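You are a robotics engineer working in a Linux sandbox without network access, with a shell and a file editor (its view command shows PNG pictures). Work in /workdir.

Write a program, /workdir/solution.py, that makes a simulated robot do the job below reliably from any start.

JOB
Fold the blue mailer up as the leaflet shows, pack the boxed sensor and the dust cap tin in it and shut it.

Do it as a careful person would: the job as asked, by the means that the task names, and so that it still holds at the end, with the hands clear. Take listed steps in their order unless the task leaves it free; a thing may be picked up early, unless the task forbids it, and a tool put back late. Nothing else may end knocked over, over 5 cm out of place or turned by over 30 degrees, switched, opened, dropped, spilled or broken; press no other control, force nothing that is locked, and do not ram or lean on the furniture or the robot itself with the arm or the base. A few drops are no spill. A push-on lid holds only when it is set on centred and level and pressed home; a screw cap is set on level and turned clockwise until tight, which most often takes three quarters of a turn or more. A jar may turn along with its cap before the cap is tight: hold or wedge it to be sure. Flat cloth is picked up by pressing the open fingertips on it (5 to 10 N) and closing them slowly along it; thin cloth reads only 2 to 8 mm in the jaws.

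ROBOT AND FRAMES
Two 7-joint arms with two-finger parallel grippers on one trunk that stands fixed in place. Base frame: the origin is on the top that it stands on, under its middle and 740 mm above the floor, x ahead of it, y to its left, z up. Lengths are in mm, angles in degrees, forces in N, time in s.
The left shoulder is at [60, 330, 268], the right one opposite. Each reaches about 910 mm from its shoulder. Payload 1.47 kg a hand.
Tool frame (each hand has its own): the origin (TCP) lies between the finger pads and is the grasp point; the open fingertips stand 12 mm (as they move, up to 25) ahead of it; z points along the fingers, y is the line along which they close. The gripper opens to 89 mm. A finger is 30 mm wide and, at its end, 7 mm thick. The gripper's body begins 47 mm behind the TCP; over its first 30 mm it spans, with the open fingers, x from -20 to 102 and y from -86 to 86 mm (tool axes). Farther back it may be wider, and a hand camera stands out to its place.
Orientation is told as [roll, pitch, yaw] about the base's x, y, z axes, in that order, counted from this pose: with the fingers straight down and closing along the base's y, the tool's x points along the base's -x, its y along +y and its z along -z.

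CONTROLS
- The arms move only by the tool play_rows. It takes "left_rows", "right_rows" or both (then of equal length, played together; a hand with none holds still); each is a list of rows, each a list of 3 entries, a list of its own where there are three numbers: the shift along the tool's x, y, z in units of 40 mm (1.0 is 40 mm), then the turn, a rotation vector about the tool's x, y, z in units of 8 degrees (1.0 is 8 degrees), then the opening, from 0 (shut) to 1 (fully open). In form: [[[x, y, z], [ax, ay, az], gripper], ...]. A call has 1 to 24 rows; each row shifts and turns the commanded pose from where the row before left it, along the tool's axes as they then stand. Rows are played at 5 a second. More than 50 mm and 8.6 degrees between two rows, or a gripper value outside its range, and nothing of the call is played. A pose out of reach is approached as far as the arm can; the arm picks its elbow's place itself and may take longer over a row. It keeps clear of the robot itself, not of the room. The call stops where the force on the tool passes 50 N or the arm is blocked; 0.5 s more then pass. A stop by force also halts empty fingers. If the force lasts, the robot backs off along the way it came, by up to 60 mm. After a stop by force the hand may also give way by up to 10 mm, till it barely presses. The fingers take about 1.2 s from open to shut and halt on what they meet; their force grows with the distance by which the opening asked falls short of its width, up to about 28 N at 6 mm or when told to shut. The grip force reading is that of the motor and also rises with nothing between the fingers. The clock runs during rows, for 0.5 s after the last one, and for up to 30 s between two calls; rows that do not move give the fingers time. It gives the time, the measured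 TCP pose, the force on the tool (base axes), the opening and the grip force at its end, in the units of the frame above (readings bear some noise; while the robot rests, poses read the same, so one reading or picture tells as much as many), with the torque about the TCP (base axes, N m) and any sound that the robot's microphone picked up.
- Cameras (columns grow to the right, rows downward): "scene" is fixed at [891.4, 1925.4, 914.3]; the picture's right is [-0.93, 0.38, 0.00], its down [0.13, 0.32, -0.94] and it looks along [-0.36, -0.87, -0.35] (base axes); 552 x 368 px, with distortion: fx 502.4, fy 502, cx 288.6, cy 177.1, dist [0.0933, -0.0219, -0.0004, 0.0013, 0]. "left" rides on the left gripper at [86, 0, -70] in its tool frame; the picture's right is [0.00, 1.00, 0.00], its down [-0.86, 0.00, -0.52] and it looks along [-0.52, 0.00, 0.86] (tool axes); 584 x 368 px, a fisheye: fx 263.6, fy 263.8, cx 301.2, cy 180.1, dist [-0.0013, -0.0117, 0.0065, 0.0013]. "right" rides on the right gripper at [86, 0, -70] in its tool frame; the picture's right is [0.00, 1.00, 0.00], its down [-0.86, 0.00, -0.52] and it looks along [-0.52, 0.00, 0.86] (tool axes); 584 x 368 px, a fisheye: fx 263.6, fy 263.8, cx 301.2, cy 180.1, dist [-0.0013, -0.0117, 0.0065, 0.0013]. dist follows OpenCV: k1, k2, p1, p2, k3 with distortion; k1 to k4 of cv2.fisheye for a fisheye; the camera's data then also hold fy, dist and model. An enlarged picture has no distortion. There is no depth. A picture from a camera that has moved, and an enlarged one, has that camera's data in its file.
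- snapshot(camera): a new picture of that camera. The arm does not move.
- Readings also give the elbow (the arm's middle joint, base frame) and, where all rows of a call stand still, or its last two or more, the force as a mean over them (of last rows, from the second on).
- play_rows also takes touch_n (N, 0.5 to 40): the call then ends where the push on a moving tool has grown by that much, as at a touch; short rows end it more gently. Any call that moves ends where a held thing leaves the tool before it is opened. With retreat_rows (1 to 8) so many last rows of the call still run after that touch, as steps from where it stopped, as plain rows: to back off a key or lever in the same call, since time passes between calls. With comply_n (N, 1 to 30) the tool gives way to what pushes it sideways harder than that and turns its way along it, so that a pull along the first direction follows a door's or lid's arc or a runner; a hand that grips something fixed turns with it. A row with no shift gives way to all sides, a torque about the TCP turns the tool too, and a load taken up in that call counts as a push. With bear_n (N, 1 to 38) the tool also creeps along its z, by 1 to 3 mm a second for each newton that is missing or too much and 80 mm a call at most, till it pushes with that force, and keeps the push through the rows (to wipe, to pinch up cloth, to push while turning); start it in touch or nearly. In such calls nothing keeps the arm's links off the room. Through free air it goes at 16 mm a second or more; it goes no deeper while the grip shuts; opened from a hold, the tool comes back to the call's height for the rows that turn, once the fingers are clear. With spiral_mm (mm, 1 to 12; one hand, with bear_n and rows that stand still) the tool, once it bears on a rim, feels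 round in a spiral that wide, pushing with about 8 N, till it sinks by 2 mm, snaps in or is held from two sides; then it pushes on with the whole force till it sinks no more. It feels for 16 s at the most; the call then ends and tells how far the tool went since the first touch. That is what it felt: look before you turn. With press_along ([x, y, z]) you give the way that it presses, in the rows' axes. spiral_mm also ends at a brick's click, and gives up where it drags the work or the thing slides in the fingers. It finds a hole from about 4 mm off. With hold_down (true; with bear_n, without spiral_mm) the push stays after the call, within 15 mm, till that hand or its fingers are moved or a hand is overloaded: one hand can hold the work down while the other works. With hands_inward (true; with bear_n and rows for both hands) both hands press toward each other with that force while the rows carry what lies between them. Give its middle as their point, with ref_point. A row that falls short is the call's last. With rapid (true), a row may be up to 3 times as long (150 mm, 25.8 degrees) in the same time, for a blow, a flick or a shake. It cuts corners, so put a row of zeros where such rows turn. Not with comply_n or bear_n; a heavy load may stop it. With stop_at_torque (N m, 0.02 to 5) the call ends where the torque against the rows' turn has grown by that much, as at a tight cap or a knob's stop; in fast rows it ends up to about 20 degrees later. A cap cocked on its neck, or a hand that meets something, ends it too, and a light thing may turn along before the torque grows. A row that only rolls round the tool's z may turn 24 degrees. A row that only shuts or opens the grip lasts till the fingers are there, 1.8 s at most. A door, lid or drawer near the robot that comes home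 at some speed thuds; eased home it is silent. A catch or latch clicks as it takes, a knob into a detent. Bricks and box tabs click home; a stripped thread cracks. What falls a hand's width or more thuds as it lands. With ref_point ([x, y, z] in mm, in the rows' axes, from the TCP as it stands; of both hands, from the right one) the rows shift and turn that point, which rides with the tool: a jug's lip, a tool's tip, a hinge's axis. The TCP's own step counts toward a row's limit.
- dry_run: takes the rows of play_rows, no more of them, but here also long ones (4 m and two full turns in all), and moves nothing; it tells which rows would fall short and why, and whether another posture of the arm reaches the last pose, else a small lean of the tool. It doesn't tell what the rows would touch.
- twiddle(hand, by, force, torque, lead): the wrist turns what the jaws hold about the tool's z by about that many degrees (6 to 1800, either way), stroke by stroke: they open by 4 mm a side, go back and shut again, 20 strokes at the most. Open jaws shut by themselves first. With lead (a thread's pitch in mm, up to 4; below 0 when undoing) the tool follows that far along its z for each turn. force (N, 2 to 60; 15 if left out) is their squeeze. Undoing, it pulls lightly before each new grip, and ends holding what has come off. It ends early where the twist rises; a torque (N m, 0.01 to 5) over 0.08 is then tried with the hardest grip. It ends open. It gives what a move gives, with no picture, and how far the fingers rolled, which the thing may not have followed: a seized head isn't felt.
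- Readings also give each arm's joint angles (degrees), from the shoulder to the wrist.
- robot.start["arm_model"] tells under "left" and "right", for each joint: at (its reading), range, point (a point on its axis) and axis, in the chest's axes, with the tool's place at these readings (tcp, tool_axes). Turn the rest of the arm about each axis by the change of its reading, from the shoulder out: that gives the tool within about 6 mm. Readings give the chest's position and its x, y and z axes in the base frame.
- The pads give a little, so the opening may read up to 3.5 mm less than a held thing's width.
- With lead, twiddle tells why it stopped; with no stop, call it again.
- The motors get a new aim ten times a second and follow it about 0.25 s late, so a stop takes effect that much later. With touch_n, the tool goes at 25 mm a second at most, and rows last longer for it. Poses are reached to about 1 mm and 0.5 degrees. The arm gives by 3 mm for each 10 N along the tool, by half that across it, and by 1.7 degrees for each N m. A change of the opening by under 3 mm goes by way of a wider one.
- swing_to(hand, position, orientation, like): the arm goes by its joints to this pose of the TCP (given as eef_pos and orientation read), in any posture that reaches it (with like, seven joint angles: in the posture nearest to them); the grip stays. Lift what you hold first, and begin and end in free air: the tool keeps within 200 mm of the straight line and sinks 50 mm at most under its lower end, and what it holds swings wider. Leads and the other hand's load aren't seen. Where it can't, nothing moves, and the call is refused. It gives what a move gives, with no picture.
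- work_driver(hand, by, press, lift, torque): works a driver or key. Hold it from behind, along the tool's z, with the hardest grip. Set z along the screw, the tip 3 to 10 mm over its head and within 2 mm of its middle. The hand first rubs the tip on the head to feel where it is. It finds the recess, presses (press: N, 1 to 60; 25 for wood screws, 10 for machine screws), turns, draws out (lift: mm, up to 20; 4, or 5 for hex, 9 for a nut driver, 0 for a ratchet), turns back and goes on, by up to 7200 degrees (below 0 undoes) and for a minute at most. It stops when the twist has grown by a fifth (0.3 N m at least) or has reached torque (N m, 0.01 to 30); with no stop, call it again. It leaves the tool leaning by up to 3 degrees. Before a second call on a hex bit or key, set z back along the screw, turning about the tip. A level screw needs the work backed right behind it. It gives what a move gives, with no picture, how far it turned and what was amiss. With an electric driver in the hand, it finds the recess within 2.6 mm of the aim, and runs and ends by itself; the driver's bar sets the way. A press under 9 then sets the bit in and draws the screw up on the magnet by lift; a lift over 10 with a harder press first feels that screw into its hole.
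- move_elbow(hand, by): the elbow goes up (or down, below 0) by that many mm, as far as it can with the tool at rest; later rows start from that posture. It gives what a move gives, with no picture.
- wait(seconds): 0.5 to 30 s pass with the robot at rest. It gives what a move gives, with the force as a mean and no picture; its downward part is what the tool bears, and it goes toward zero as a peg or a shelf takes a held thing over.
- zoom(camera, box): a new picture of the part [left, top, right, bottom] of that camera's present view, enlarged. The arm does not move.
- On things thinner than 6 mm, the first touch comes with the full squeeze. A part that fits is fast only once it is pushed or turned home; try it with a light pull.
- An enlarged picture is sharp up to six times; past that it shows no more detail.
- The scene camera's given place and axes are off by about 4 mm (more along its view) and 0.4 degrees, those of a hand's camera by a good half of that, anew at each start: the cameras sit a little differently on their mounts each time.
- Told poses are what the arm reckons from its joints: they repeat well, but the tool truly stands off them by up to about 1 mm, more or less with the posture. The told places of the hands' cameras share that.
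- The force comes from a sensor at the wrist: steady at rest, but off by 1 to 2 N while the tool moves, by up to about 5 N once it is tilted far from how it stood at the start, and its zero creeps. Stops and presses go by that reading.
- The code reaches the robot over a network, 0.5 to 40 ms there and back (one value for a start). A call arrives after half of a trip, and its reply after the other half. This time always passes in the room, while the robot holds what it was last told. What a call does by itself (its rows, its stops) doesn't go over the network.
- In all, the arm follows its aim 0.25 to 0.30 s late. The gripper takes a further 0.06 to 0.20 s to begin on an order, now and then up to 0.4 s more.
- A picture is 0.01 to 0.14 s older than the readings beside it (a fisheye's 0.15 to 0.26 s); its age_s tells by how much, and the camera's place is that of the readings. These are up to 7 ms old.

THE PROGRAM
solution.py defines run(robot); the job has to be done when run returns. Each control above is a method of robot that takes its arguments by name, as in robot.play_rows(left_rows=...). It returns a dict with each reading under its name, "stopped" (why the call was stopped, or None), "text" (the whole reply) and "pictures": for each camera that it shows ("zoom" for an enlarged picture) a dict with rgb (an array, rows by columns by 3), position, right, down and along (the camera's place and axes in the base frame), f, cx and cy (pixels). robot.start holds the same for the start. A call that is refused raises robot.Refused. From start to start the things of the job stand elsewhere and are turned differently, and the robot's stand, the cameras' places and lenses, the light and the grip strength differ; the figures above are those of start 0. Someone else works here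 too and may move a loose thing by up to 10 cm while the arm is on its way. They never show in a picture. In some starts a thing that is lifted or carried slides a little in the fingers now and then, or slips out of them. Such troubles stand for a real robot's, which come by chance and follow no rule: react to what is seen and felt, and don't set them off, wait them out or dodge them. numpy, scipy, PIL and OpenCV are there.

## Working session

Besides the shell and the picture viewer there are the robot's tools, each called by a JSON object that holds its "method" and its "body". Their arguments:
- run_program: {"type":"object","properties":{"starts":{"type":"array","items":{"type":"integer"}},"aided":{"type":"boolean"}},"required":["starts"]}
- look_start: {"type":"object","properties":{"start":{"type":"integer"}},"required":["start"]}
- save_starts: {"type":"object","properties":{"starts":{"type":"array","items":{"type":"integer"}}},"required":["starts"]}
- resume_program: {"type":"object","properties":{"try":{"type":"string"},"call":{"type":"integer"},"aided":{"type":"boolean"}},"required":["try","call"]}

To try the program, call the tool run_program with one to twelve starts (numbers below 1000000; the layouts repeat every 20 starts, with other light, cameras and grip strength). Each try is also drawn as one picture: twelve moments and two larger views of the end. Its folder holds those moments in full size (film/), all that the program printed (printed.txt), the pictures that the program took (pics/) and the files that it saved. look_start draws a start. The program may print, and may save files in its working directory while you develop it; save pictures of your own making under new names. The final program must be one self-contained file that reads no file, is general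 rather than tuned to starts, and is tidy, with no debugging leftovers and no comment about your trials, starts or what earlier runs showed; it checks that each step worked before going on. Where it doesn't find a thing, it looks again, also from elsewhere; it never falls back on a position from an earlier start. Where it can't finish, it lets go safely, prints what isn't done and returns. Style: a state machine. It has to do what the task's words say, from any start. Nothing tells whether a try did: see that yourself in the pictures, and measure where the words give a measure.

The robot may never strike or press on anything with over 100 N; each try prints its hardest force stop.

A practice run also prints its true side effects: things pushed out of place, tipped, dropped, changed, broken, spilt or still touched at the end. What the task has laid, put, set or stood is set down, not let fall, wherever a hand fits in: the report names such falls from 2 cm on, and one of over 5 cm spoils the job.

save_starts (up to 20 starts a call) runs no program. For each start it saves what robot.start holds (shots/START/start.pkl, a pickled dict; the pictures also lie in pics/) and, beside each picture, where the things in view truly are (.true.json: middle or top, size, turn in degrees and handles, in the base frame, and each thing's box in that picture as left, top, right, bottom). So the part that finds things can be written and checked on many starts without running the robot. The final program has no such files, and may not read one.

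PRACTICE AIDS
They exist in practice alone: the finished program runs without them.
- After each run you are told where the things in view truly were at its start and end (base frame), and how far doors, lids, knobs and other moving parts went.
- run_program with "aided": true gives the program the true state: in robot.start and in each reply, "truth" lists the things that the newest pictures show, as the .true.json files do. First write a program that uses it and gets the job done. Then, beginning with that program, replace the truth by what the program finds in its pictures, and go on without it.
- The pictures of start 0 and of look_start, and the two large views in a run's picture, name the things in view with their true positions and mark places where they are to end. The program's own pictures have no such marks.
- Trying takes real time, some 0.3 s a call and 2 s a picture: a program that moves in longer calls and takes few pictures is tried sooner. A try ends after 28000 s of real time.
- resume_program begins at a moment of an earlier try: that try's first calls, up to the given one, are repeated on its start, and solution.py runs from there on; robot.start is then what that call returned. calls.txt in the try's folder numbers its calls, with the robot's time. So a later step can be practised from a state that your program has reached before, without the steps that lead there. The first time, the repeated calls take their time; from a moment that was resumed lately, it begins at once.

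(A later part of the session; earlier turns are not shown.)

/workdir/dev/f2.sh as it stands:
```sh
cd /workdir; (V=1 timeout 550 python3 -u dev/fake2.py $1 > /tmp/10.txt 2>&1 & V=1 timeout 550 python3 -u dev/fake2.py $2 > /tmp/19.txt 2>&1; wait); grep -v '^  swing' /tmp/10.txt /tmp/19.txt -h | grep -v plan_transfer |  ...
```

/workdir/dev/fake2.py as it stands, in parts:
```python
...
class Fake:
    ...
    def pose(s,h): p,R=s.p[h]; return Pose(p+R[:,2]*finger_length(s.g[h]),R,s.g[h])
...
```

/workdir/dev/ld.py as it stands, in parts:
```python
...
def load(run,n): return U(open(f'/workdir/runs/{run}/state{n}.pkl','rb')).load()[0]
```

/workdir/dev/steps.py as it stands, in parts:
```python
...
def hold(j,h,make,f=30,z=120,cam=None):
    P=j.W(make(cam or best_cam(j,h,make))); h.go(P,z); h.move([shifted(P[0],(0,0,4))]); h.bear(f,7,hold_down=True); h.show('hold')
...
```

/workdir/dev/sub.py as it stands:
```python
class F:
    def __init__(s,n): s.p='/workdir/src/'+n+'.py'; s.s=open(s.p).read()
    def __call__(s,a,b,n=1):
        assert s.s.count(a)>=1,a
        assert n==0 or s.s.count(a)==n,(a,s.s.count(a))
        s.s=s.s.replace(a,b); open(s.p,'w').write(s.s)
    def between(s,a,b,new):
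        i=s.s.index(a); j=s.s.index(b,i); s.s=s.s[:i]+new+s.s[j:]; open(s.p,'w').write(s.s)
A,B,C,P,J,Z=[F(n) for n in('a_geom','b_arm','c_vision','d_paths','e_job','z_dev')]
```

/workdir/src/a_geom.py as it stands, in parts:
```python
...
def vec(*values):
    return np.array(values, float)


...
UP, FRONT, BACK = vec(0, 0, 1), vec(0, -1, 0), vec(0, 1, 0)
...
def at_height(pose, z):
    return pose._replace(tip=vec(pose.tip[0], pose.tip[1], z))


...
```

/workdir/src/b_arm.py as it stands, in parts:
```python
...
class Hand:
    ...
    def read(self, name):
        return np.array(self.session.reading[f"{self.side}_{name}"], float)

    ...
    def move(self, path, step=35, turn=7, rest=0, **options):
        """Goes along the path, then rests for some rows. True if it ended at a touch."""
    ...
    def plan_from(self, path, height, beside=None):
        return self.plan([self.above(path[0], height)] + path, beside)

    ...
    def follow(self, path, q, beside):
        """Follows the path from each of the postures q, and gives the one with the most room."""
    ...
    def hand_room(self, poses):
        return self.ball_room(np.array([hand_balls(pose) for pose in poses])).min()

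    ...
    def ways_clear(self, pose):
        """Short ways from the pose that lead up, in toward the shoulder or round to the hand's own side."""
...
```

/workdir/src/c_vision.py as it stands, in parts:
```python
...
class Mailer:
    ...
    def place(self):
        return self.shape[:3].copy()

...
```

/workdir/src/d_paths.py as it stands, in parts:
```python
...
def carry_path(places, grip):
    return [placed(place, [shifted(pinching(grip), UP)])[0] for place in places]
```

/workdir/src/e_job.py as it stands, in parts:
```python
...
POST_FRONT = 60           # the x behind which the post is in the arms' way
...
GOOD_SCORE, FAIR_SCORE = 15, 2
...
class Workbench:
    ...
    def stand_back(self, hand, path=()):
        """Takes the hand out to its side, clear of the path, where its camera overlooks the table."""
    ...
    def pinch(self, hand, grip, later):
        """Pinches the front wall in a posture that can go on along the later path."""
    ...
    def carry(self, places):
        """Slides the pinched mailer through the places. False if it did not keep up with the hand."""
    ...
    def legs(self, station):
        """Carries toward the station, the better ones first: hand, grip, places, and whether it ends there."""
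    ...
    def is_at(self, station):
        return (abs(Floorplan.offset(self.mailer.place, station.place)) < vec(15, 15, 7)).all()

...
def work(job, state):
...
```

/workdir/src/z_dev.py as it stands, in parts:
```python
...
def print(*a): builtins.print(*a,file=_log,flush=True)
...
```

View /workdir/runs/073_start39/film.png

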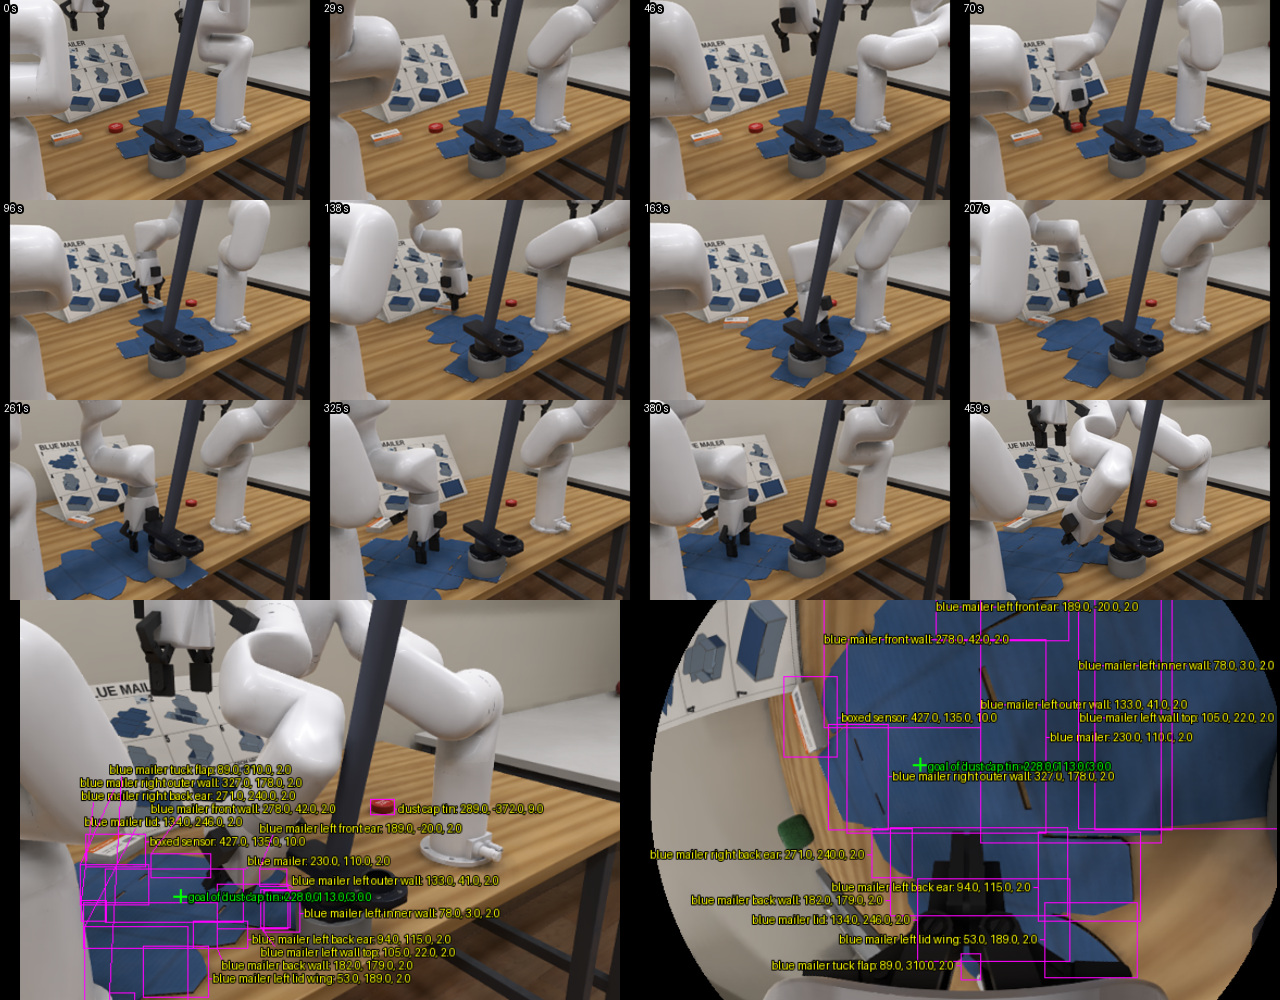

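```bash
cd /workdir; ls runs/073_start39/film runs/073_start39/pics | head -70 | tr '\n' ' '; python3 - <<'E'
from PIL import Image
import glob
f=sorted(glob.glob('/workdir/runs/073_start39/film/*'))
ims=[Image.open(x).convert('RGB') for x in f[4:8]]
w,h=ims[0].size
o=Image.new('RGB',(2*w,2*h))
for i,m in enumerate(ims): o.paste(m,((i%2)*w,(i//2)*h))
o.thumbnail((1300,900)); o.save('/tmp/a.png')
E
sed -n 50,85p runs/073_start39/calls.txt | cut -c1-150
```

```text
runs/073_start39/film: 00_0s.png 01_29s.png 02_46s.png 03_70s.png 04_96s.png 05_138s.png 06_163s.png 07_207s.png 08_261s.png 09_325s.png 10_380s.png 11_459s.png  runs/073_start39/pics: 000_left.json 000_left.png 000_right.json 000_right.png 000_scene.json 000_scene.png 008_left.json 008_left.png 009_right.json 009_right.png 019_left.json 019_left.png 020_right.json 020_right.png 028_right.json 028_right.png 032_right.json 032_right.png 037_left.json 037_left.png 041_left.json 041_left.png 049_right.json 049_right.png 062_right.json 062_right.png 067_right.json 067_right.png 082_right.json 082_right.png 084_left.json 084_left.png 085_right.json 085_right.png 093_left.json 093_left.png 094_right.json 094_right.png 103_left.json 103_left.png 104_right.json 104_right.png 112_left.json 112_left.png 113_right.json 113_right.png 150_left.json 150_left.png 151_right.json 151_right.png 156_left.json 156_left.png 157_right.json 157_right.png 164_left.json 50 80.1 s snapshot
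51 81.1 s play_rows
52 84.3 s play_rows
53 85.3 s wait
54 85.3 s snapshot
55 86.7 s play_rows
56 88.2 s play_rows
57 90.0 s play_rows
58 91.0 s play_rows
59 96.3 s play_rows
60 97.7 s play_rows
61 98.4 s play_rows
62 99.7 s play_rows
63 101.7 s play_rows
64 102.8 s play_rows
65 103.8 s wait
66 103.8 s snapshot
67 104.9 s wait
68 104.9 s snapshot
69 104.9 s snapshot
70 120.6 s play_rows
71 123.6 s play_rows
72 129.0 s play_rows
73 130.3 s play_rows
74 131.3 s wait
75 131.3 s snapshot
76 131.4 s snapshot
77 132.9 s play_rows
78 138.3 s play_rows
79 142.2 s play_rows
80 143.3 s play_rows
81 144.7 s play_rows
82 145.7 s wait
83 145.7 s snapshot
84 145.7 s snapshot
85 148.5 s play_rows
```

View /tmp/a.png

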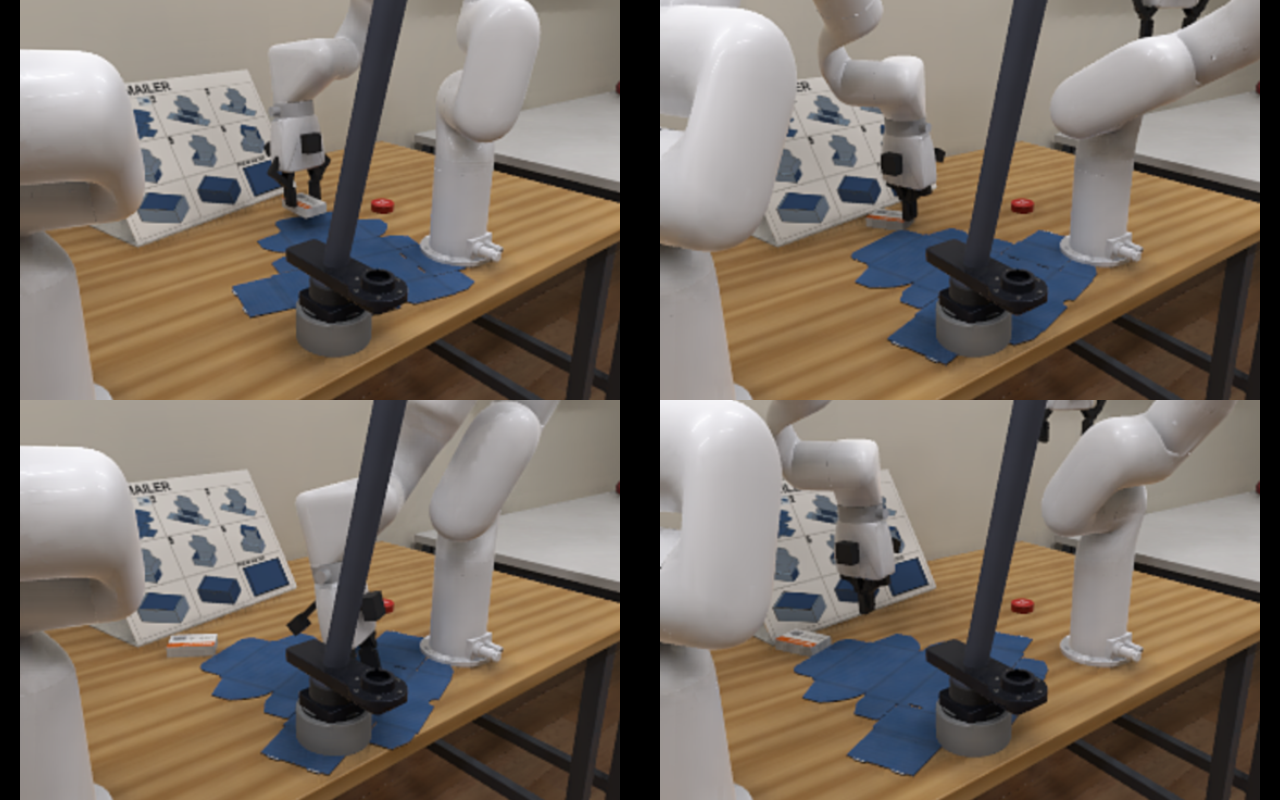

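```bash
cd /workdir; python3 - <<'E'
import pickle,sys
class U(pickle.Unpickler):
    def find_class(s,m,n):
        try: return super().find_class(m,n)
        except Exception: return lambda *a: a
for r in ('073_start39','073_start10'):
  for i in range(2,9):
    try: d=U(open(f'runs/{r}/look{i}.pkl','rb')).load()
    except Exception as e: print(i,e); continue
    T=d[-1]; print(r,i,{n:(T[n]['centre'],T[n]['yaw']) for n in ('boxed sensor','dust cap tin','blue mailer') if n in T})
E
grep -n -B3 -A3 'passed its limit' runs/073_start10/log.txt | cut -c1-200 | head -30; grep -n 'item\|shove' runs/073_start{10,19,30}/log.txt | cut -c1-170; sed -n 1,40p src/c_vision.py
```

```text
073_start39 2 {'boxed sensor': ([348.0, -317.0, 10.0], 0.0), 'dust cap tin': ([289.0, -372.0, 9.0], -85.0), 'blue mailer': ([97.0, -155.0, 2.0], -104.0)}
073_start39 3 {'boxed sensor': ([348.0, -317.0, 10.0], 0.0), 'dust cap tin': ([289.0, -372.0, 9.0], -85.0), 'blue mailer': ([97.0, -155.0, 2.0], -104.0)}
073_start39 4 {'boxed sensor': ([359.0, 27.0, 10.0], 56.0), 'dust cap tin': ([289.0, -372.0, 9.0], -85.0), 'blue mailer': ([69.0, -118.0, 2.0], -66.0)}
073_start39 5 {'boxed sensor': ([359.0, 27.0, 10.0], 56.0), 'dust cap tin': ([289.0, -372.0, 9.0], -85.0), 'blue mailer': ([69.0, -118.0, 2.0], -66.0)}
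073_start39 6 {'boxed sensor': ([359.0, 27.0, 10.0], 56.0), 'dust cap tin': ([289.0, -372.0, 9.0], -85.0), 'blue mailer': ([69.0, -118.0, 2.0], -66.0)}
073_start39 7 {'boxed sensor': ([402.0, 62.0, 10.0], 26.0), 'dust cap tin': ([289.0, -372.0, 9.0], -85.0), 'blue mailer': ([115.0, -63.0, 2.0], -64.0)}
073_start39 8 {'boxed sensor': ([402.0, 62.0, 10.0], 26.0), 'dust cap tin': ([289.0, -372.0, 9.0], -85.0), 'blue mailer': ([115.0, -63.0, 2.0], -64.0)}
073_start10 2 {'boxed sensor': ([250.0, -357.0, 10.0], -3.0), 'dust cap tin': ([328.0, -394.0, 9.0], -17.0), 'blue mailer': ([44.0, -161.0, 2.0], -167.0)}
073_start10 3 {'boxed sensor': ([250.0, -357.0, 10.0], -3.0), 'dust cap tin': ([328.0, -394.0, 9.0], -17.0), 'blue mailer': ([44.0, -161.0, 2.0], -167.0)}
073_start10 4 {'boxed sensor': ([250.0, -357.0, 10.0], -3.0), 'dust cap tin': ([328.0, -394.0, 9.0], -17.0), 'blue mailer': ([51.0, -79.0, 2.0], -162.0)}
073_start10 5 {'boxed sensor': ([250.0, -357.0, 10.0], -3.0), 'dust cap tin': ([328.0, -394.0, 9.0], -17.0), 'blue mailer': ([51.0, -79.0, 2.0], -162.0)}
073_start10 6 {'boxed sensor': ([250.0, -357.0, 10.0], -3.0), 'dust cap tin': ([328.0, -394.0, 9.0], -17.0), 'blue mailer': ([56.0, 31.0, 2.0], -160.0)}
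073_start10 7 {'boxed sensor': ([250.0, -357.0, 10.0], -3.0), 'dust cap tin': ([328.0, -394.0, 9.0], -17.0), 'blue mailer': ([56.0, 31.0, 2.0], -160.0)}
073_start10 8 {'boxed sensor': ([250.0, -357.0, 10.0], -3.0), 'dust cap tin': ([328.0, -394.0, 9.0], -17.0), 'blue mailer': ([59.0, 106.0, 2.0], -158.0)}
29-  L14 t417 [117. 308. 291.] err[-0.2  3.   0. ] ag0.95 o24332 d0.5 
30-    shove [ 72. 236.] 17 meant [28.8 80.7 75. ] got [18.9 77.8 74. ]
31-  L15 t430 [116. 307. 291.] err[ 0.2  2.  -0.3] ag0.98 o55480 d0.4 
32:    STOP 434.4 stopped in row 12 (left hand): the force on the tool passed its limit  raise_front/slide_blank/slide_toward/shove/shove
33:Could not raise the front wall: the left hand was stopped: stopped in row 12 (left hand): the force on the tool passed its limit at 50 N (the readings are from after the stop); the commanded pose i
34-== raise the front wall call291 t436.9 real589
35-  L16 t438 [139. 317. 303.] err[ 0.5  1.7 -0.3] ag0.97 o33978 d0.5 
36-  L17 t442 [138. 317. 303.] err[ 0.7  1.2 -0.2] ag0.97 o55139 d0.4 
runs/073_start10/log.txt:5:  item boxed sensor [250.  40. 229.] share0.76 err[-0.2 -2. ] z10.0 tilt0 
runs/073_start10/log.txt:6:  item boxed sensor [ 257. -360.  360.] share0.77 err[ 2.2 -2.4] z10.0 tilt0 
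runs/073_start10/log.txt:7:  item dust cap tin [ 67. 184.   0.] share0.84 err[1.8 1.4] z9.0 tilt0 
runs/073_start10/log.txt:8:  item dust cap tin [262.  81.  45.] share0.84 err[0.9 1.8] z9.0 tilt0 
runs/073_start10/log.txt:9:  item dust cap tin [262.  78.  45.] share0.81 err[ 0.9 -0.9] z9.0 tilt0 
runs/073_start10/log.txt:10:  item dust cap tin [ 330. -395.  -45.] share0.83 err[ 2.2 -1.2] z9.0 tilt0 
runs/073_start10/log.txt:27:    shove [-190.   49.] 4 meant [-25.1  20.1  14.5] got [-25.9  19.8  14.5]
runs/073_start10/log.txt:30:    shove [ 72. 236.] 17 meant [28.8 80.7 75. ] got [18.9 77.8 74. ]
runs/073_start10/log.txt:32:    STOP 434.4 stopped in row 12 (left hand): the force on the tool passed its limit  raise_front/slide_blank/slide_toward/shove/shove
runs/073_start10/log.txt:38:    shove [190. -49.] 10 meant [85.5 46.8 43.5] got [52.8 53.7 39.5]
runs/073_start10/log.txt:115:  item boxed sensor [ 248. -357.  356.] share0.75 err[-1.8 -0.4] z10.0 tilt0 
runs/073_start10/log.txt:118:  item boxed sensor [248.  72. 299.] share0.72 err[0.7 2.2] z13.0 tilt0 in box [-13.6   0.2]
runs/073_start10/log.txt:120:  item boxed sensor [228.  64. 298.] share0.70 err[-0.6  5. ] z13.0 tilt0 in box [-34.9   2.8]
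runs/073_start10/log.txt:123:  item dust cap tin [ 331. -395.  -45.] share0.84 err[ 2.6 -1.2] z9.0 tilt0 
runs/073_start10/log.txt:126:  item dust cap tin [287.  95.  75.] share0.73 err[ 1.2 -0.4] z12.0 tilt0 in box [32.1 -0.2]
runs/073_start19/log.txt:5:  item dust cap tin [278.  -6.   0.] share0.79 err[-0.9 -1.5] z9.0 tilt0 
runs/073_start19/log.txt:6:  item dust cap tin [ 289. -374.    0.] share0.79 err[-2.2 -0.9] z9.0 tilt0 
runs/073_start19/log.txt:7:  item boxed sensor [315. 146.  85.] share0.76 err[ 0.4 -2.1] z10.0 tilt0 
runs/073_start19/log.txt:8:  item boxed sensor [ 351. -317.    0.] share0.74 err[-1.4 -1.1] z10.0 tilt0 
runs/073_start19/log.txt:14:    shove [ 72. 236.] 17 meant [-27.9  81.   75. ] got [-31.7  43.   52.4]
runs/073_start19/log.txt:20:    shove [ 72. 236.] 7 meant [-26.   22.3  28.1] got [-26.9  16.8  28. ]
runs/073_start19/log.txt:23:    shove [190. -49.] 10 meant [43.5 87.2 43.5] got [39.9 54.2 30.3]
runs/073_start19/log.txt:29:    shove [190. -49.] 4 meant [ 5.2 32.8 14.5] got [-5.4 27.7 14.2]
runs/073_start19/log.txt:111:  item boxed sensor [ 295. -270.   -4.] share0.00 err[  14.1 -127.2] z10.0 tilt0 
runs/073_start19/log.txt:112:  item boxed sensor [ 281. -145.    6.] share0.74 err[ 0.  -1.8] z10.0 tilt0 
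runs/073_start19/log.txt:115:  item boxed sensor [261.  61.  -0.] share0.65 err[-0.1 -1.9] z13.0 tilt0 in box [-18.9  -0.5]
runs/073_start19/log.txt:117:  item boxed sensor [258.  41.  -2.] share0.63 err[-4.3 -1.6] z13.0 tilt0 in box [-38.7   2.3]
runs/073_start19/log.txt:121:  item dust cap tin [ 291. -374.    0.] share0.79 err[ 0.  -0.9] z9.0 tilt0 
runs/073_start19/log.txt:124:  item dust cap tin [258. 108.  -0.] share0.73 err[-3.7 -2. ] z12.0 tilt0 in box [28.1  2. ]
runs/073_start30/log.txt:5:  item boxed sensor [248.  41. 230.] share0.75 err[-2.  -1.2] z10.0 tilt0 
runs/073_start30/log.txt:6:  item boxed sensor [221.  -7. 242.] share0.00 err[  34.  -115.2] z10.0 tilt0 
runs/073_start30/log.txt:7:  item boxed sensor [184. 106. 230.] share0.73 err[-3.  -2.5] z10.0 tilt0 
runs/073_start30/log.txt:8:  item boxed sensor [ 252. -356.  360.] share0.77 err[1.  0.6] z10.0 tilt0 
runs/073_start30/log.txt:9:  item dust cap tin [ 64. 182.   0.] share0.85 err[-0.8 -1. ] z9.0 tilt0 
runs/073_start30/log.txt:10:  item dust cap tin [262.  80.  45.] share0.85 err[-0.8 -1.6] z9.0 tilt0 
runs/073_start30/log.txt:11:  item dust cap tin [262.  81.  45.] share0.84 err[-0.8 -1.2] z9.0 tilt0 
runs/073_start30/log.txt:12:  item dust cap tin [ 325. -390. -135.] share0.83 err[-1.2  0.5] z9.0 tilt0 
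runs/073_start30/log.txt:26:    shove [-190.   49.] 4 meant [-24.3  21.1  14.5] got [-24.6  17.   14.3]
runs/073_start30/log.txt:32:    shove [ 72. 236.] 17 meant [27.6 81.1 75. ] got [17.4 74.  74.8]
runs/073_start30/log.txt:35:    shove [190. -49.] 13 meant [114.7  55.7  58.1] got [85.  65.2 55.6]
runs/073_start30/log.txt:113:  item boxed sensor [ 243. -357.  361.] share0.79 err[-2.   0.2] z10.0 tilt0 
runs/073_start30/log.txt:116:  item boxed sensor [243.  70. 300.] share0.76 err[-1.7  0.7] z13.0 tilt0 in box [-19.1  -0.4]
runs/073_start30/log.txt:118:  item boxed sensor [225.  63. 300.] share0.74 err[-3.3  3.6] z13.0 tilt0 in box [-38.7   2.8]
runs/073_start30/log.txt:121:  item dust cap tin [ 326. -389. -135.] share0.85 err[-0.1  1.2] z9.0 tilt0 
runs/073_start30/log.txt:124:  item dust cap tin [283.  96. -15.] share0.78 err[-2.2  1.9] z12.0 tilt0 in box [28.3  2.9]
# ---------------------------------------------------------------- the things

CARD = 3.0
WALL = 60.7          # height of the front and back walls
HALF_DEPTH = 53.6    # from the middle of the floor to their creases
HALF_WIDTH = 88.3    # from the middle of the floor to the side walls' creases
LID_DEPTH = 103.7

# A panel hangs on its parent by a crease through `point` and folds up about `axis`.
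# The floor hangs on the table in this sense: the weight of a half raised lid can tip it up.
Panel = namedtuple("Panel", "parent point axis outline")


def suffix(side):
    return "+" if side > 0 else "-"


def cutting_pattern():
    """The blank's panels by name; a name that ends in + or - lies on that side of x."""
    def both_sides(half):
        return half + [(-x, y) for x, y in reversed(half)]

    def mirrored(outline, sx, sy=1):
        return [(sx * x, sy * y) for x, y in outline]

    def strip(x0, y0, x1, y1):
        return [(x0, -y0), (x1, -y1), (x1, y1), (x0, y0)]

    rim = HALF_DEPTH + WALL
    ridge = rim + LID_DEPTH
    notch = [(11 * cos(a), 10 * sin(a) - rim) for a in (0, 35, 70)]
    corner = [(49.7 + 22 * cos(a), 249.2 + 22 * sin(a)) for a in (0, 22, 45, 68, 90)]
    ear = [(85, 56.5), (130, 56.5), (133.6, 60), (133.6, 96.2), (109, 110.6), (85, 112)]
    wing = [(77, 116), (95, 121.5), (110.6, 136.4), (123, 152.6), (128, 160), (128, 192), (77, 210)]
    panels = {
        "floor": Panel("table", HALF_DEPTH, "-x", strip(-HALF_WIDTH, HALF_DEPTH, HALF_WIDTH, HALF_DEPTH)),
        "front": Panel("floor", -HALF_DEPTH, "-x", both_sides([(85, -HALF_DEPTH), (85, -rim)] + notch)),
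        "back": Panel("floor", HALF_DEPTH, "+x", both_sides([(85, HALF_DEPTH), (85, rim)])),
        "lid": Panel("back", rim, "+x", both_sides([(76, rim), (76, ridge)])),
        "tuck": Panel("lid", ridge, "+x", both_sides([(71.7, ridge)] + corner))}
```

```bash
cd /workdir; rm -rf dev/src_073; cp -r src dev/src_073; python3 - <<'E'
exec(open('/workdir/dev/sub.py').read())
B("(vec(-40, 0, 100), vec(-200, 0, 900), 20)]","(vec(-40, 0, 100), vec(-200, 0, 900), 55)]")
B("exits = [(way, self.follow([self.pose] + way, self.posture, beside)) for way in self.ways_clear(self.pose)]",
  "exits = [(way, self.follow(way, self.posture, None)) for way in self.ways_clear(self.pose)]")
B("        best = (-10,)\n","        best = (-35,)\n")
P("+ UP * 0.2, rot, 0)","+ UP * 0.6, rot, 0)")
J("""            if (min(pose.tip[0] for pose in path) > POST_FRONT and hand.hand_room(path) > 8
                    and hand.plan_from(path, self.clear_height).score > 8):
                break""","""            tips = np.array([pose.tip for pose in path])
            if (tips[:, 0].min() > POST_FRONT and self.item_distance(tips) > 80 and hand.hand_room(path) > 8
                    and hand.plan_from(path, self.clear_height).score > 8):
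                break""")
J("""        hand.move(path[2:], step=10, turn=2.5)
        hand.move([at_height(hand.pose, 200)])
        self.mailer.shape[:3] = places[-1]
""","""        hand.move(path[2:], step=10, turn=2.5, touch_n=15)
        self.mailer.shape[:3] = places[np.argmin(np.linalg.norm(tips[3:-1] - hand.pose.tip, axis=1))]
        hand.move([at_height(hand.pose, 200)])
""")
J("""    def drag(self, goal):
""","""    def item_distance(self, points):
        return min(np.linalg.norm(points[:, :2] - place[:2], axis=1).min() for place in self.items.values())

    # ---- sliding the flat blank

    def drag(self, goal):
""")
J("""    def bring_to(self, task):
        \"\"\"Ends with the mailer held at the task's station. Gives the hand that is free to work.\"\"\"
        station = self.station(task)
        holder = getattr(self, station.holder)
        if self.hold and self.hold[:2] == (holder, station.grip) and self.is_at(station):
            return holder.other
""","""    def carry_on(self, station):
        \"\"\"Carries the mailer to the station with the present pinch. False if that does not get it there.\"\"\"
        hand, grip, places, _ = next(self.legs(station))
        path = [hand.pose] + carry_path(places, grip)
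        if hand.follow(path, hand.posture, None).score < FAIR_SCORE:
            return False
        self.stand_back(hand.other, path)
        return self.carry(places)

    def bring_to(self, task):
        \"\"\"Ends with the mailer held at the task's station. Gives the hand that is free to work.\"\"\"
        station = self.station(task)
        holder = getattr(self, station.holder)
        if self.hold and self.hold[:2] == (holder, station.grip) and (self.is_at(station) or self.carry_on(station)):
            return holder.other
""")
E
bash dev/f2.sh 10 19 | grep -v 'shove no'
```

```text
#### start 10
== find the things t 54 cpu 1.0 [  44. -161. -167.]
== make room t 143 cpu 19.6 [  44. -161. -167.]
    seek_station ('front wall', Station(place=([280., 280.,   0.]), holder='left', grip=Grip(x=0, camera=1)), 24)
    slide_toward (([  44. ,  -63.5, -167. ]), 210)
    slide_toward (([  92.8,   20.9, -167. ]), 273)
    shove (([-190.,   49.,    0.]), ([ 0., -1.,  0.]), 7)
    slide_toward (([  44.4,   62.7, -138. ]), 284)
    slide_toward (([  93.2,  147.1, -138. ]), 342)
    slide_toward (([  93.2,  244.6, -138. ]), 402)
    shove (([ 72., 236.,   0.]), ([-1.,  0.,  0.]), 17)
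    slide_toward (([114.7, 327.5, -63. ]), 422)
    shove (([190., -49.,   0.]), ([0., 1., 0.]), 10)
    slide_toward (([204.4, 365.7, -19.5]), 445)
    slide_toward (([288.8, 316.9, -19.5]), 509)
== raise the front wall t 559 cpu 33.8 [288.8 316.9 -19.5]
    seek_station ('set', Station(place=([280., 280., 345.]), holder='left', grip=Grip(x=40, camera=1)), 22)
    carry ('left', (40, 1), 2, ([280., 280., -15.]))
== set the front wall t 593 cpu 8.9 [280. 280. -15.]
    seek_station ('back wall', Station(place=([305., 350., 324.]), holder='right', grip=Grip(x=55, camera=-1)), 11)
    carry ('right', (55, -1), 3, ([305., 350., -36.]))
== raise the back wall t 691 cpu 14.1 [305. 350. -36.]
    seek_station ('side -1', Station(place=([215., 100., 240.]), holder='right', grip=Grip(x=55, camera=1)), 5)
    carry ('left', (45, 1), 4, ([320. , 371.1, -90. ]))
  WARN call 561 t 717 left {'ik': -1, 'room': -5} ['fold_ears', 'bring_to', 'let_go']
  WARN call 565 t 719 left {'room': -12} ['bring_to', 'pinch', 'go', 'travel']
    carry ('left', (-45, -1), 3, ([ 320. ,  320. , -118.3]))
    carry ('left', (-45, -1), 11, ([ 215.,  100., -120.]))
  WARN call 599 t 750 left {'room': -42} ['fold_ears', 'bring_to', 'let_go']
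  WARN call 603 t 752 left {'room': -43} ['pinch', 'go', 'stand_back', 'travel']
    carry ('right', (55, 1), 1, ([ 215.,  100., -120.]))
== fold the left ears t 798 cpu 26.5 [ 215.  100. -120.]
  WARN call 644 t 821 left {'ik': -1, 'arms': -3} ['lock_side', 'seat_tabs']
  WARN call 645 t 822 left {'arms': -1} ['lock_side', 'seat_tabs']
== lock the left wall t 836 cpu 0.3 [ 215.  100. -120.]
    seek_station ('side 1', Station(place=([290., 230.,  90.]), holder='right', grip=Grip(x=-55, camera=-1)), 14)
    carry ('left', (-45, -1), 10, ([ 290.,  230., -270.]))
    carry ('right', (-55, -1), 1, ([ 290.,  230., -270.]))
== fold the right ears t 915 cpu 19.0 [ 290.  230. -270.]
== lock the right wall t 945 cpu 0.2 [ 290.  230. -270.]
    seek_station ('pack', Station(place=([260.,  80.,  30.]), holder='right', grip=Grip(x=-55, camera=-1)), 25)
    carry ('right', (-45, 1), 7, ([ 260.,   80., -330.]))
    carry ('right', (-55, -1), 1, ([ 260.,   80., -330.]))
== pack the sensor t 1029 cpu 15.6 [ 260.   80. -330.]
== pack the tin t 1053 cpu 2.4 [ 260.   80. -330.]
    seek_station ('lid 1', Station(place=([360., 280., 225.]), holder='left', grip=Grip(x=0, camera=-1)), 21)
    carry ('right', (45, -1), 11, ([ 360.,  280., -495.]))
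  WARN call 857 t 1082 right {'sh': -1} ['fold_wing', 'bring_to', 'let_go']
  WARN call 861 t 1084 right {'sh': -6} ['pinch', 'go', 'stand_back', 'travel']
    carry ('left', (0, -1), 1, ([ 360.,  280., -495.]))
== fold the right wing t 1119 cpu 27.1 [ 360.  280. -495.]
    seek_station ('lid -1', Station(place=([340., 380.,  90.]), holder='left', grip=Grip(x=0, camera=1)), 18)
    carry ('left', (-45, -1), 9, ([ 340.,  380., -630.]))
    carry ('left', (0, 1), 1, ([ 340.,  380., -630.]))
b_arm:360: UserWarning: Gimbal lock detected. Setting third angle to zero since it is not possible to uniquely determine all angles.
== fold the tuck flap t 1182 cpu 18.9 [ 340.  380. -630.]
== fold the left wing t 1199 cpu 0.1 [ 340.  380. -630.]
    seek_station ('shut', Station(place=([240., 240., 120.]), holder='left', grip=Grip(x=0, camera=1)), 10)
    carry ('left', (0, 1), 7, ([ 240.,  240., -600.]))
== check the flaps t 1219 cpu 9.4 [ 240.  240. -600.]
== shut the lid t 1286 cpu 1.7 [ 241.7  241.  -600. ]
The mailer is folded, packed and shut.
t 1286 calls 994 swings 35 warns 8 cpu 198
#### start 19
== find the things t 51 cpu 0.7 [  97. -155. -104.]
== make room t 93 cpu 0.9 [  97. -155. -104.]
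    seek_station ('front wall', Station(place=([260., 220.,   0.]), holder='left', grip=Grip(x=0, camera=1)), 23)
    slide_toward (([  48.3,  -70.6, -104. ]), 158)
    slide_toward (([  97. ,   13.9, -104. ]), 217)
    shove (([ 72., 236.,   0.]), ([-1.,  0.,  0.]), 13)
    slide_toward (([ 85.4,  79.2, -47.8]), 234)
    shove (([190., -49.,   0.]), ([0., 1., 0.]), 13)
    slide_toward (([174.7, 170.2,  10.3]), 250)
    slide_toward (([259.2, 218.9,  10.3]), 315)
== raise the front wall t 371 cpu 67.7 [259.2 218.9  10.3]
    seek_station ('set', Station(place=([240.,  40., 135.]), holder='left', grip=Grip(x=40, camera=-1)), 24)
    carry ('left', (40, -1), 9, ([240.,  40., 135.]))
== set the front wall t 415 cpu 8.1 [240.  40. 135.]
    seek_station ('back wall', Station(place=([320., 340., 315.]), holder='right', grip=Grip(x=55, camera=-1)), 15)
    carry ('right', (45, 1), 15, ([320., 340., -45.]))
    carry ('right', (55, -1), 1, ([320., 340., -45.]))
== raise the back wall t 541 cpu 15.4 [320. 340. -45.]
    seek_station ('side -1', Station(place=([245.,  80., 237.]), holder='right', grip=Grip(x=55, camera=1)), 5)
    carry ('right', (45, -1), 14, ([ 245.,   80., -123.]))
    carry ('right', (55, 1), 1, ([ 245.,   80., -123.]))
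== fold the left ears t 611 cpu 38.3 [ 245.   80. -123.]
  WARN call 477 t 634 left {'ik': -1, 'arms': -3} ['lock_side', 'seat_tabs']
  WARN call 478 t 635 left {'arms': -1} ['lock_side', 'seat_tabs']
== lock the left wall t 649 cpu 0.3 [ 245.   80. -123.]
    seek_station ('side 1', Station(place=([275., 100.,  75.]), holder='right', grip=Grip(x=-55, camera=-1)), 13)
    carry ('right', (-55, -1), 11, ([ 275.,  100., -285.]))
== fold the right ears t 709 cpu 25.1 [ 275.  100. -285.]
== lock the right wall t 739 cpu 0.2 [ 275.  100. -285.]
    seek_station ('pack', Station(place=([260.,  80.,  90.]), holder='right', grip=Grip(x=-55, camera=-1)), 25)
    carry ('right', (-55, -1), 1, ([ 260.,   80., -270.]))
== pack the sensor t 782 cpu 8.3 [ 260.   80. -270.]
== pack the tin t 804 cpu 0.3 [ 260.   80. -270.]
    seek_station ('lid 1', Station(place=([280., 100.,  30.]), holder='right', grip=Grip(x=0, camera=-1)), 21)
    carry ('right', (-45, 1), 4, ([ 280.,  100., -330.]))
    carry ('right', (0, -1), 1, ([ 280.,  100., -330.]))
== fold the right wing t 858 cpu 25.2 [ 280.  100. -330.]
    seek_station ('lid -1', Station(place=([280., 160., 120.]), holder='left', grip=Grip(x=0, camera=1)), 19)
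    carry ('left', (0, 1), 6, ([ 280.,  160., -240.]))
b_arm:360: UserWarning: Gimbal lock detected. Setting third angle to zero since it is not possible to uniquely determine all angles.
== fold the tuck flap t 905 cpu 31.9 [ 280.  160. -240.]
== fold the left wing t 921 cpu 0.1 [ 280.  160. -240.]
    seek_station ('shut', Station(place=([340., 220., 120.]), holder='left', grip=Grip(x=0, camera=1)), 20)
    carry ('left', (0, 1), 4, ([ 340.,  220., -240.]))
== check the flaps t 938 cpu 11.0 [ 340.  220. -240.]
== shut the lid t 1000 cpu 1.2 [ 341.7  221.  -240. ]
The mailer is folded, packed and shut.
t 1000 calls 742 swings 22 warns 2 cpu 235
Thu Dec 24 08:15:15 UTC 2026
```

```bash
cd /workdir; grep -h 'seek_station\|^Could\|REACH' runs/073_start{10,19,30}/log.txt | cut -c1-230; (python3 dev/fake2.py 0 1 2 3 4 > /tmp/n1.txt 2>&1 & python3 dev/fake2.py 5 6 7 12 14 > /tmp/n2.txt 2>&1; wait); cat /tmp/n1.txt /tmp/n2.txt | cut -c1-160
```

```text
    seek_station ('front wall', [280.0, 280.0, 0.0], 'left', (0, 1))
Could not raise the front wall: the left hand was stopped: stopped in row 12 (left hand): the force on the tool passed its limit at 50 N (the readings are from after the stop); the commanded pose is now the measured one.
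    seek_station ('set', [280.0, 260.0, 345.0], 'left', (40, 1))
    seek_station ('back wall', [300.0, 360.0, 330.0], 'right', (55, -1))
    seek_station ('side -1', [215.0, 100.0, 240.0], 'right', (55, 1))
    REACH 786.8 fold_ears/bring_to/let_go ['right hand out of reach, approached as far as the arm can: row 4 (row 4: the arm would meet the other arm; short by 17.0 mm and 0.0 degrees)'] [array([ 62.,  52.,  20.,  62., -17.,  69.,
    REACH 791.7 fold_ears/bring_to/pinch/go/stand_back/travel/travel ['right hand out of reach, approached as far as the arm can: row 2 (row 2: the arm would meet the other arm; short by 21.0 mm and 0.0 degrees)'] [array([ 61.,  4
    REACH 792.7 fold_ears/bring_to/pinch/go/stand_back/travel/travel ['right hand out of reach, approached as far as the arm can: row 1 (row 1: the arm would meet the other arm; short by 41.0 mm and 0.0 degrees)'] [array([ 61.,  4
    seek_station ('side 1', [290.0, 230.0, 90.0], 'right', (-55, -1))
    seek_station ('pack', [260.0, 80.0, 30.0], 'right', (-55, -1))
    seek_station ('lid 1', [360.0, 280.0, 225.0], 'left', (0, -1))
    REACH 1273.0 fold_wing/bring_to/pinch/go/stand_back/travel/travel ['right hand out of reach, approached as far as the arm can: row 4 (row 4: the arm would meet the other arm; short by 7.0 mm and 0.0 degrees)'] [array([ 81.,  3
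Could not fold the right wing: the right hand has no way round the leaflet.
    REACH 1275.6 withdraw ['right hand out of reach, approached as far as the arm can: row 1 (row 1: the arm would meet the other arm; short by 22.0 mm and 0.0 degrees)'] [array([ 81.,  32., -11.,  66.,   6.,  82.,  25.])] [array(
    REACH 1280.0 fold_wing/bring_to/pinch/go/stand_back/travel/travel ['right hand out of reach, approached as far as the arm can: row 1 (row 1: the arm would meet the other arm; short by 26.0 mm and 0.0 degrees)'] [array([ 81.,  
Could not fold the right wing: the right hand has no way round the leaflet.
    REACH 1282.1 withdraw ['right hand out of reach, approached as far as the arm can: row 1 (row 1: the arm would meet the other arm; short by 21.0 mm and 0.0 degrees)'] [array([ 81.,  32., -11.,  66.,   6.,  82.,  25.])] [array(
    REACH 1286.4 fold_wing/bring_to/pinch/go/stand_back/travel/travel ['right hand out of reach, approached as far as the arm can: row 1 (row 1: the arm would meet the other arm; short by 23.0 mm and 0.0 degrees)'] [array([ 81.,  
Could not fold the right wing: the right hand has no way round the leaflet.
    REACH 1288.5 withdraw ['right hand out of reach, approached as far as the arm can: row 1 (row 1: the arm would meet the other arm; short by 20.0 mm and 0.0 degrees)'] [array([ 80.,  32., -11.,  66.,   6.,  83.,  25.])] [array(
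    REACH 1290.6 withdraw ['right hand out of reach, approached as far as the arm can: row 1 (row 1: the arm would meet the other arm; short by 17.0 mm and 0.0 degrees)'] [array([ 80.,  32., -11.,  66.,   6.,  83.,  25.])] [array(
    seek_station ('front wall', [220.0, 60.0, 30.0], 'left', (0, 1))
    REACH 301.6 raise_front/go/travel/travel ["right hand out of reach, approached as far as the arm can: row 3 (row 3: the arm would meet the robot's body; short by 21.0 mm and 0.0 degrees)"] [array([ 173.,   -8.,  -70.,  132.,  
Could not raise the front wall: the right hand did not get to its work.
    REACH 395.3 raise_front ["right hand out of reach, approached as far as the arm can: row 6 (row 6: the arm would meet the robot's body; short by 14.0 mm and 0.0 degrees)"] [array([  95.,    5.,    5.,  132.,  -47.,   62., -140
    seek_station ('set', [240.0, 40.0, 135.0], 'left', (40, -1))
    seek_station ('back wall', [310.0, 330.0, 315.0], 'right', (55, -1))
    seek_station ('side -1', [245.0, 80.0, 237.0], 'right', (55, 1))
    seek_station ('side 1', [275.0, 100.0, 75.0], 'right', (-55, -1))
Could not lock the right wall: the side wall's tabs do not hold.
    seek_station ('pack', [260.0, 80.0, 90.0], 'right', (-55, -1))
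    seek_station ('lid 1', [260.0, 80.0, 30.0], 'right', (0, -1))
    seek_station ('lid -1', [280.0, 160.0, 120.0], 'left', (0, 1))
    seek_station ('shut', [340.0, 220.0, 120.0], 'left', (0, 1))
    seek_station ('front wall', [280.0, 280.0, 0.0], 'left', (0, 1))
    seek_station ('set', [280.0, 260.0, 345.0], 'left', (40, 1))
    seek_station ('back wall', [305.0, 350.0, 324.0], 'right', (55, -1))
    seek_station ('side -1', [215.0, 100.0, 240.0], 'right', (55, 1))
    seek_station ('side 1', [290.0, 230.0, 90.0], 'right', (-55, -1))
    REACH 970.2 fold_ears/bring_to/pinch/go/stand_back/travel/travel ['right hand out of reach, approached as far as the arm can: row 4 (row 4: the arm would meet the other arm; short by 8.0 mm and 0.0 degrees)'] [array([  73.,   
    REACH 971.1 fold_ears/bring_to/pinch/go/stand_back/travel/travel ['right hand out of reach, approached as far as the arm can: row 1 (row 1: the arm would meet the other arm; short by 39.0 mm and 0.0 degrees)'] [array([  73.,  
    seek_station ('pack', [260.0, 80.0, 30.0], 'right', (-55, -1))
    seek_station ('lid 1', [360.0, 280.0, 225.0], 'left', (0, -1))
    REACH 1307.0 fold_wing/bring_to/pinch/go/stand_back/travel/travel ['right hand out of reach, approached as far as the arm can: row 4 (row 4: the arm would meet the other arm; short by 11.0 mm and 0.0 degrees)'] [array([ 81.,  
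Could not fold the right wing: the right hand has no way round the leaflet.
    REACH 1309.9 withdraw ['right hand out of reach, approached as far as the arm can: row 1 (row 1: the arm would meet the other arm; short by 21.0 mm and 0.0 degrees)'] [array([ 81.,  33., -12.,  66.,   7.,  82.,  25.])] [array(
    REACH 1314.3 fold_wing/bring_to/pinch/go/stand_back/travel/travel ['right hand out of reach, approached as far as the arm can: row 1 (row 1: the arm would meet the other arm; short by 30.0 mm and 0.0 degrees)'] [array([ 81.,  
Could not fold the right wing: the right hand has no way round the leaflet.
    REACH 1316.5 withdraw ['right hand out of reach, approached as far as the arm can: row 1 (row 1: the arm would meet the other arm; short by 21.0 mm and 0.0 degrees)'] [array([ 81.,  33., -12.,  66.,   7.,  82.,  25.])] [array(
    REACH 1321.0 fold_wing/bring_to/pinch/go/stand_back/travel/travel ['right hand out of reach, approached as far as the arm can: row 1 (row 1: the arm would meet the other arm; short by 28.0 mm and 0.0 degrees)'] [array([ 81.,  
Could not fold the right wing: the right hand has no way round the leaflet.
    REACH 1323.2 withdraw ['right hand out of reach, approached as far as the arm can: row 1 (row 1: the arm would meet the other arm; short by 20.0 mm and 0.0 degrees)'] [array([ 81.,  32., -12.,  66.,   7.,  82.,  25.])] [array(
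    REACH 1325.4 withdraw ['right hand out of reach, approached as far as the arm can: row 1 (row 1: the arm would meet the other arm; short by 17.0 mm and 0.0 degrees)'] [array([ 81.,  32., -12.,  66.,   7.,  82.,  25.])] [array(
b_arm:360: UserWarning: Gimbal lock detected. Setting third angle to zero since it is not possible to uniquely determine all angles.
#### start 0
The mailer is folded, packed and shut.
t 642 calls 432 swings 17 warns 0 cpu 8
#### start 1
The mailer is folded, packed and shut.
t 663 calls 452 swings 16 warns 0 cpu 7
#### start 2
The mailer is folded, packed and shut.
t 717 calls 493 swings 18 warns 0 cpu 7
#### start 3
The mailer is folded, packed and shut.
t 651 calls 435 swings 18 warns 0 cpu 6
#### start 4
The mailer is folded, packed and shut.
t 638 calls 429 swings 12 warns 0 cpu 10
b_arm:360: UserWarning: Gimbal lock detected. Setting third angle to zero since it is not possible to uniquely determine all angles.
#### start 5
The mailer is folded, packed and shut.
t 640 calls 431 swings 15 warns 0 cpu 9
#### start 6
The mailer is folded, packed and shut.
t 636 calls 431 swings 15 warns 0 cpu 6
#### start 7
  WARN call 113 t 146 right {'ik': -1} ['pinch', 'go', 'stand_back', 'travel']
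The mailer is folded, packed and shut.
t 653 calls 433 swings 15 warns 1 cpu 7
#### start 12
The mailer is folded, packed and shut.
t 717 calls 494 swings 19 warns 0 cpu 7
#### start 14
The mailer is folded, packed and shut.
t 760 calls 528 swings 22 warns 0 cpu 14
```

```bash
cd /workdir; grep -A14 '== fold the right wing' runs/073_start10/log.txt | head -18 | cut -c1-420; python3 - <<'E'
import json,glob
fs=sorted(glob.glob('/workdir/runs/073_start10/pics/*.json'))
for f in fs[-6:]:
    if 'true' in f: continue
    d=json.load(open(f)); print(f[-16:],d.get('position'))
E
tail -42 runs/073_start10/calls.txt | tr '\n' ';'
```

```text
== fold the right wing call766 t1209.1 real2052
    seek_station ('lid 1', [360.0, 280.0, 225.0], 'left', (0, -1))
  L73 t1227 [259.  79.  30.] err[ 0.1 -0.6  0.2] ag0.95 o53517 d0.5 
  L74 t1244 [260.  78.  30.] err[ 0.1 -1.2 -0. ] ag0.93 o63305 d0.8 o-92
  L75 t1259 [ 359.  279. -135.] err[-0.6  1.4 -0.2] tilt1 ag0.77 o44342 d0.7 f90/91
  L76 t1264 [ 359.  280. -135.] err[-1.2  0.5  0.1] tilt1 ag0.79 o44656 d0.5 
    carry ('right', (45, -1), np.True_)
  L77 t1269 [ 359.  281. -135.] err[-2.2  1.2 -0.3] ag0.86 o45594 d0.4 
    REACH 1273.0 fold_wing/bring_to/pinch/go/stand_back/travel/travel ['right hand out of reach, approached as far as the arm can: row 4 (row 4: the arm would meet the other arm; short by 7.0 mm and 0.0 degrees)'] [array([ 81.,  33., -11.,  65.,   6.,  83.,  25.])] [array([240., 270., 274.])]
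Could not fold the right wing: the right hand has no way round the leaflet.
    REACH 1275.6 withdraw ['right hand out of reach, approached as far as the arm can: row 1 (row 1: the arm would meet the other arm; short by 22.0 mm and 0.0 degrees)'] [array([ 81.,  32., -11.,  66.,   6.,  82.,  25.])] [array([240., 270., 273.])]
== fold the right wing call798 t1275.6 real2178
  L78 t1277 [ 358.  281. -135.] err[-1.8  0.3 -0.1] ag0.92 o30732 d0.4 
    REACH 1280.0 fold_wing/bring_to/pinch/go/stand_back/travel/travel ['right hand out of reach, approached as far as the arm can: row 1 (row 1: the arm would meet the other arm; short by 26.0 mm and 0.0 degrees)'] [array([ 81.,  32., -11.,  66.,   6.,  82.,  25.])] [array([240., 268., 275.])]
Could not fold the right wing: the right hand has no way round the leaflet.
    REACH 1282.1 withdraw ['right hand out of reach, approached as far as the arm can: row 1 (row 1: the arm would meet the other arm; short by 21.0 mm and 0.0 degrees)'] [array([ 81.,  32., -11.,  66.,   6.,  82.,  25.])] [array([240., 268., 274.])]
== fold the right wing call804 t1282.1 real2191
  L79 t1283 [ 359.  281. -135.] err[-1.8  0.4 -0.1] ag0.91 o30300 d0.4 
cs/850_left.json [304.5, 535.4, 384.8]
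s/851_right.json [315.6, 381.1, 178.7]
cs/856_left.json [304.5, 535.4, 384.8]
s/857_right.json [300.8, 329.4, 342.9]
cs/862_left.json [304.5, 535.4, 384.8]
s/863_right.json [301.1, 328.1, 344.3]
771 1233.2 s play_rows;772 1234.5 s play_rows;773 1240.5 s swing_to;774 1243.0 s play_rows;775 1244.0 s wait;776 1244.0 s snapshot;777 1244.0 s snapshot;778 1245.6 s play_rows;779 1248.4 s play_rows;780 1249.1 s play_rows;781 1254.5 s play_rows;782 1257.2 s play_rows;783 1258.1 s play_rows;784 1259.1 s wait;785 1259.1 s snapshot;786 1259.2 s snapshot;787 1263.1 s play_rows;788 1264.1 s wait;789 1264.1 s snapshot;790 1264.1 s snapshot;791 1266.3 s play_rows;792 1268.0 s play_rows;793 1269.0 s wait;794 1269.0 s snapshot;795 1269.0 s snapshot;796 1273.0 s play_rows;797 1274.8 s play_rows;798 1275.6 s play_rows;799 1276.6 s wait;800 1276.6 s snapshot;801 1276.6 s snapshot;802 1280.0 s play_rows;803 1281.4 s play_rows;804 1282.1 s play_rows;805 1283.1 s wait;806 1283.2 s snapshot;807 1283.2 s snapshot;808 1286.4 s play_rows;809 1287.8 s play_rows;810 1288.5 s play_rows;811 1289.9 s play_rows;812 1290.6 s play_rows;
```

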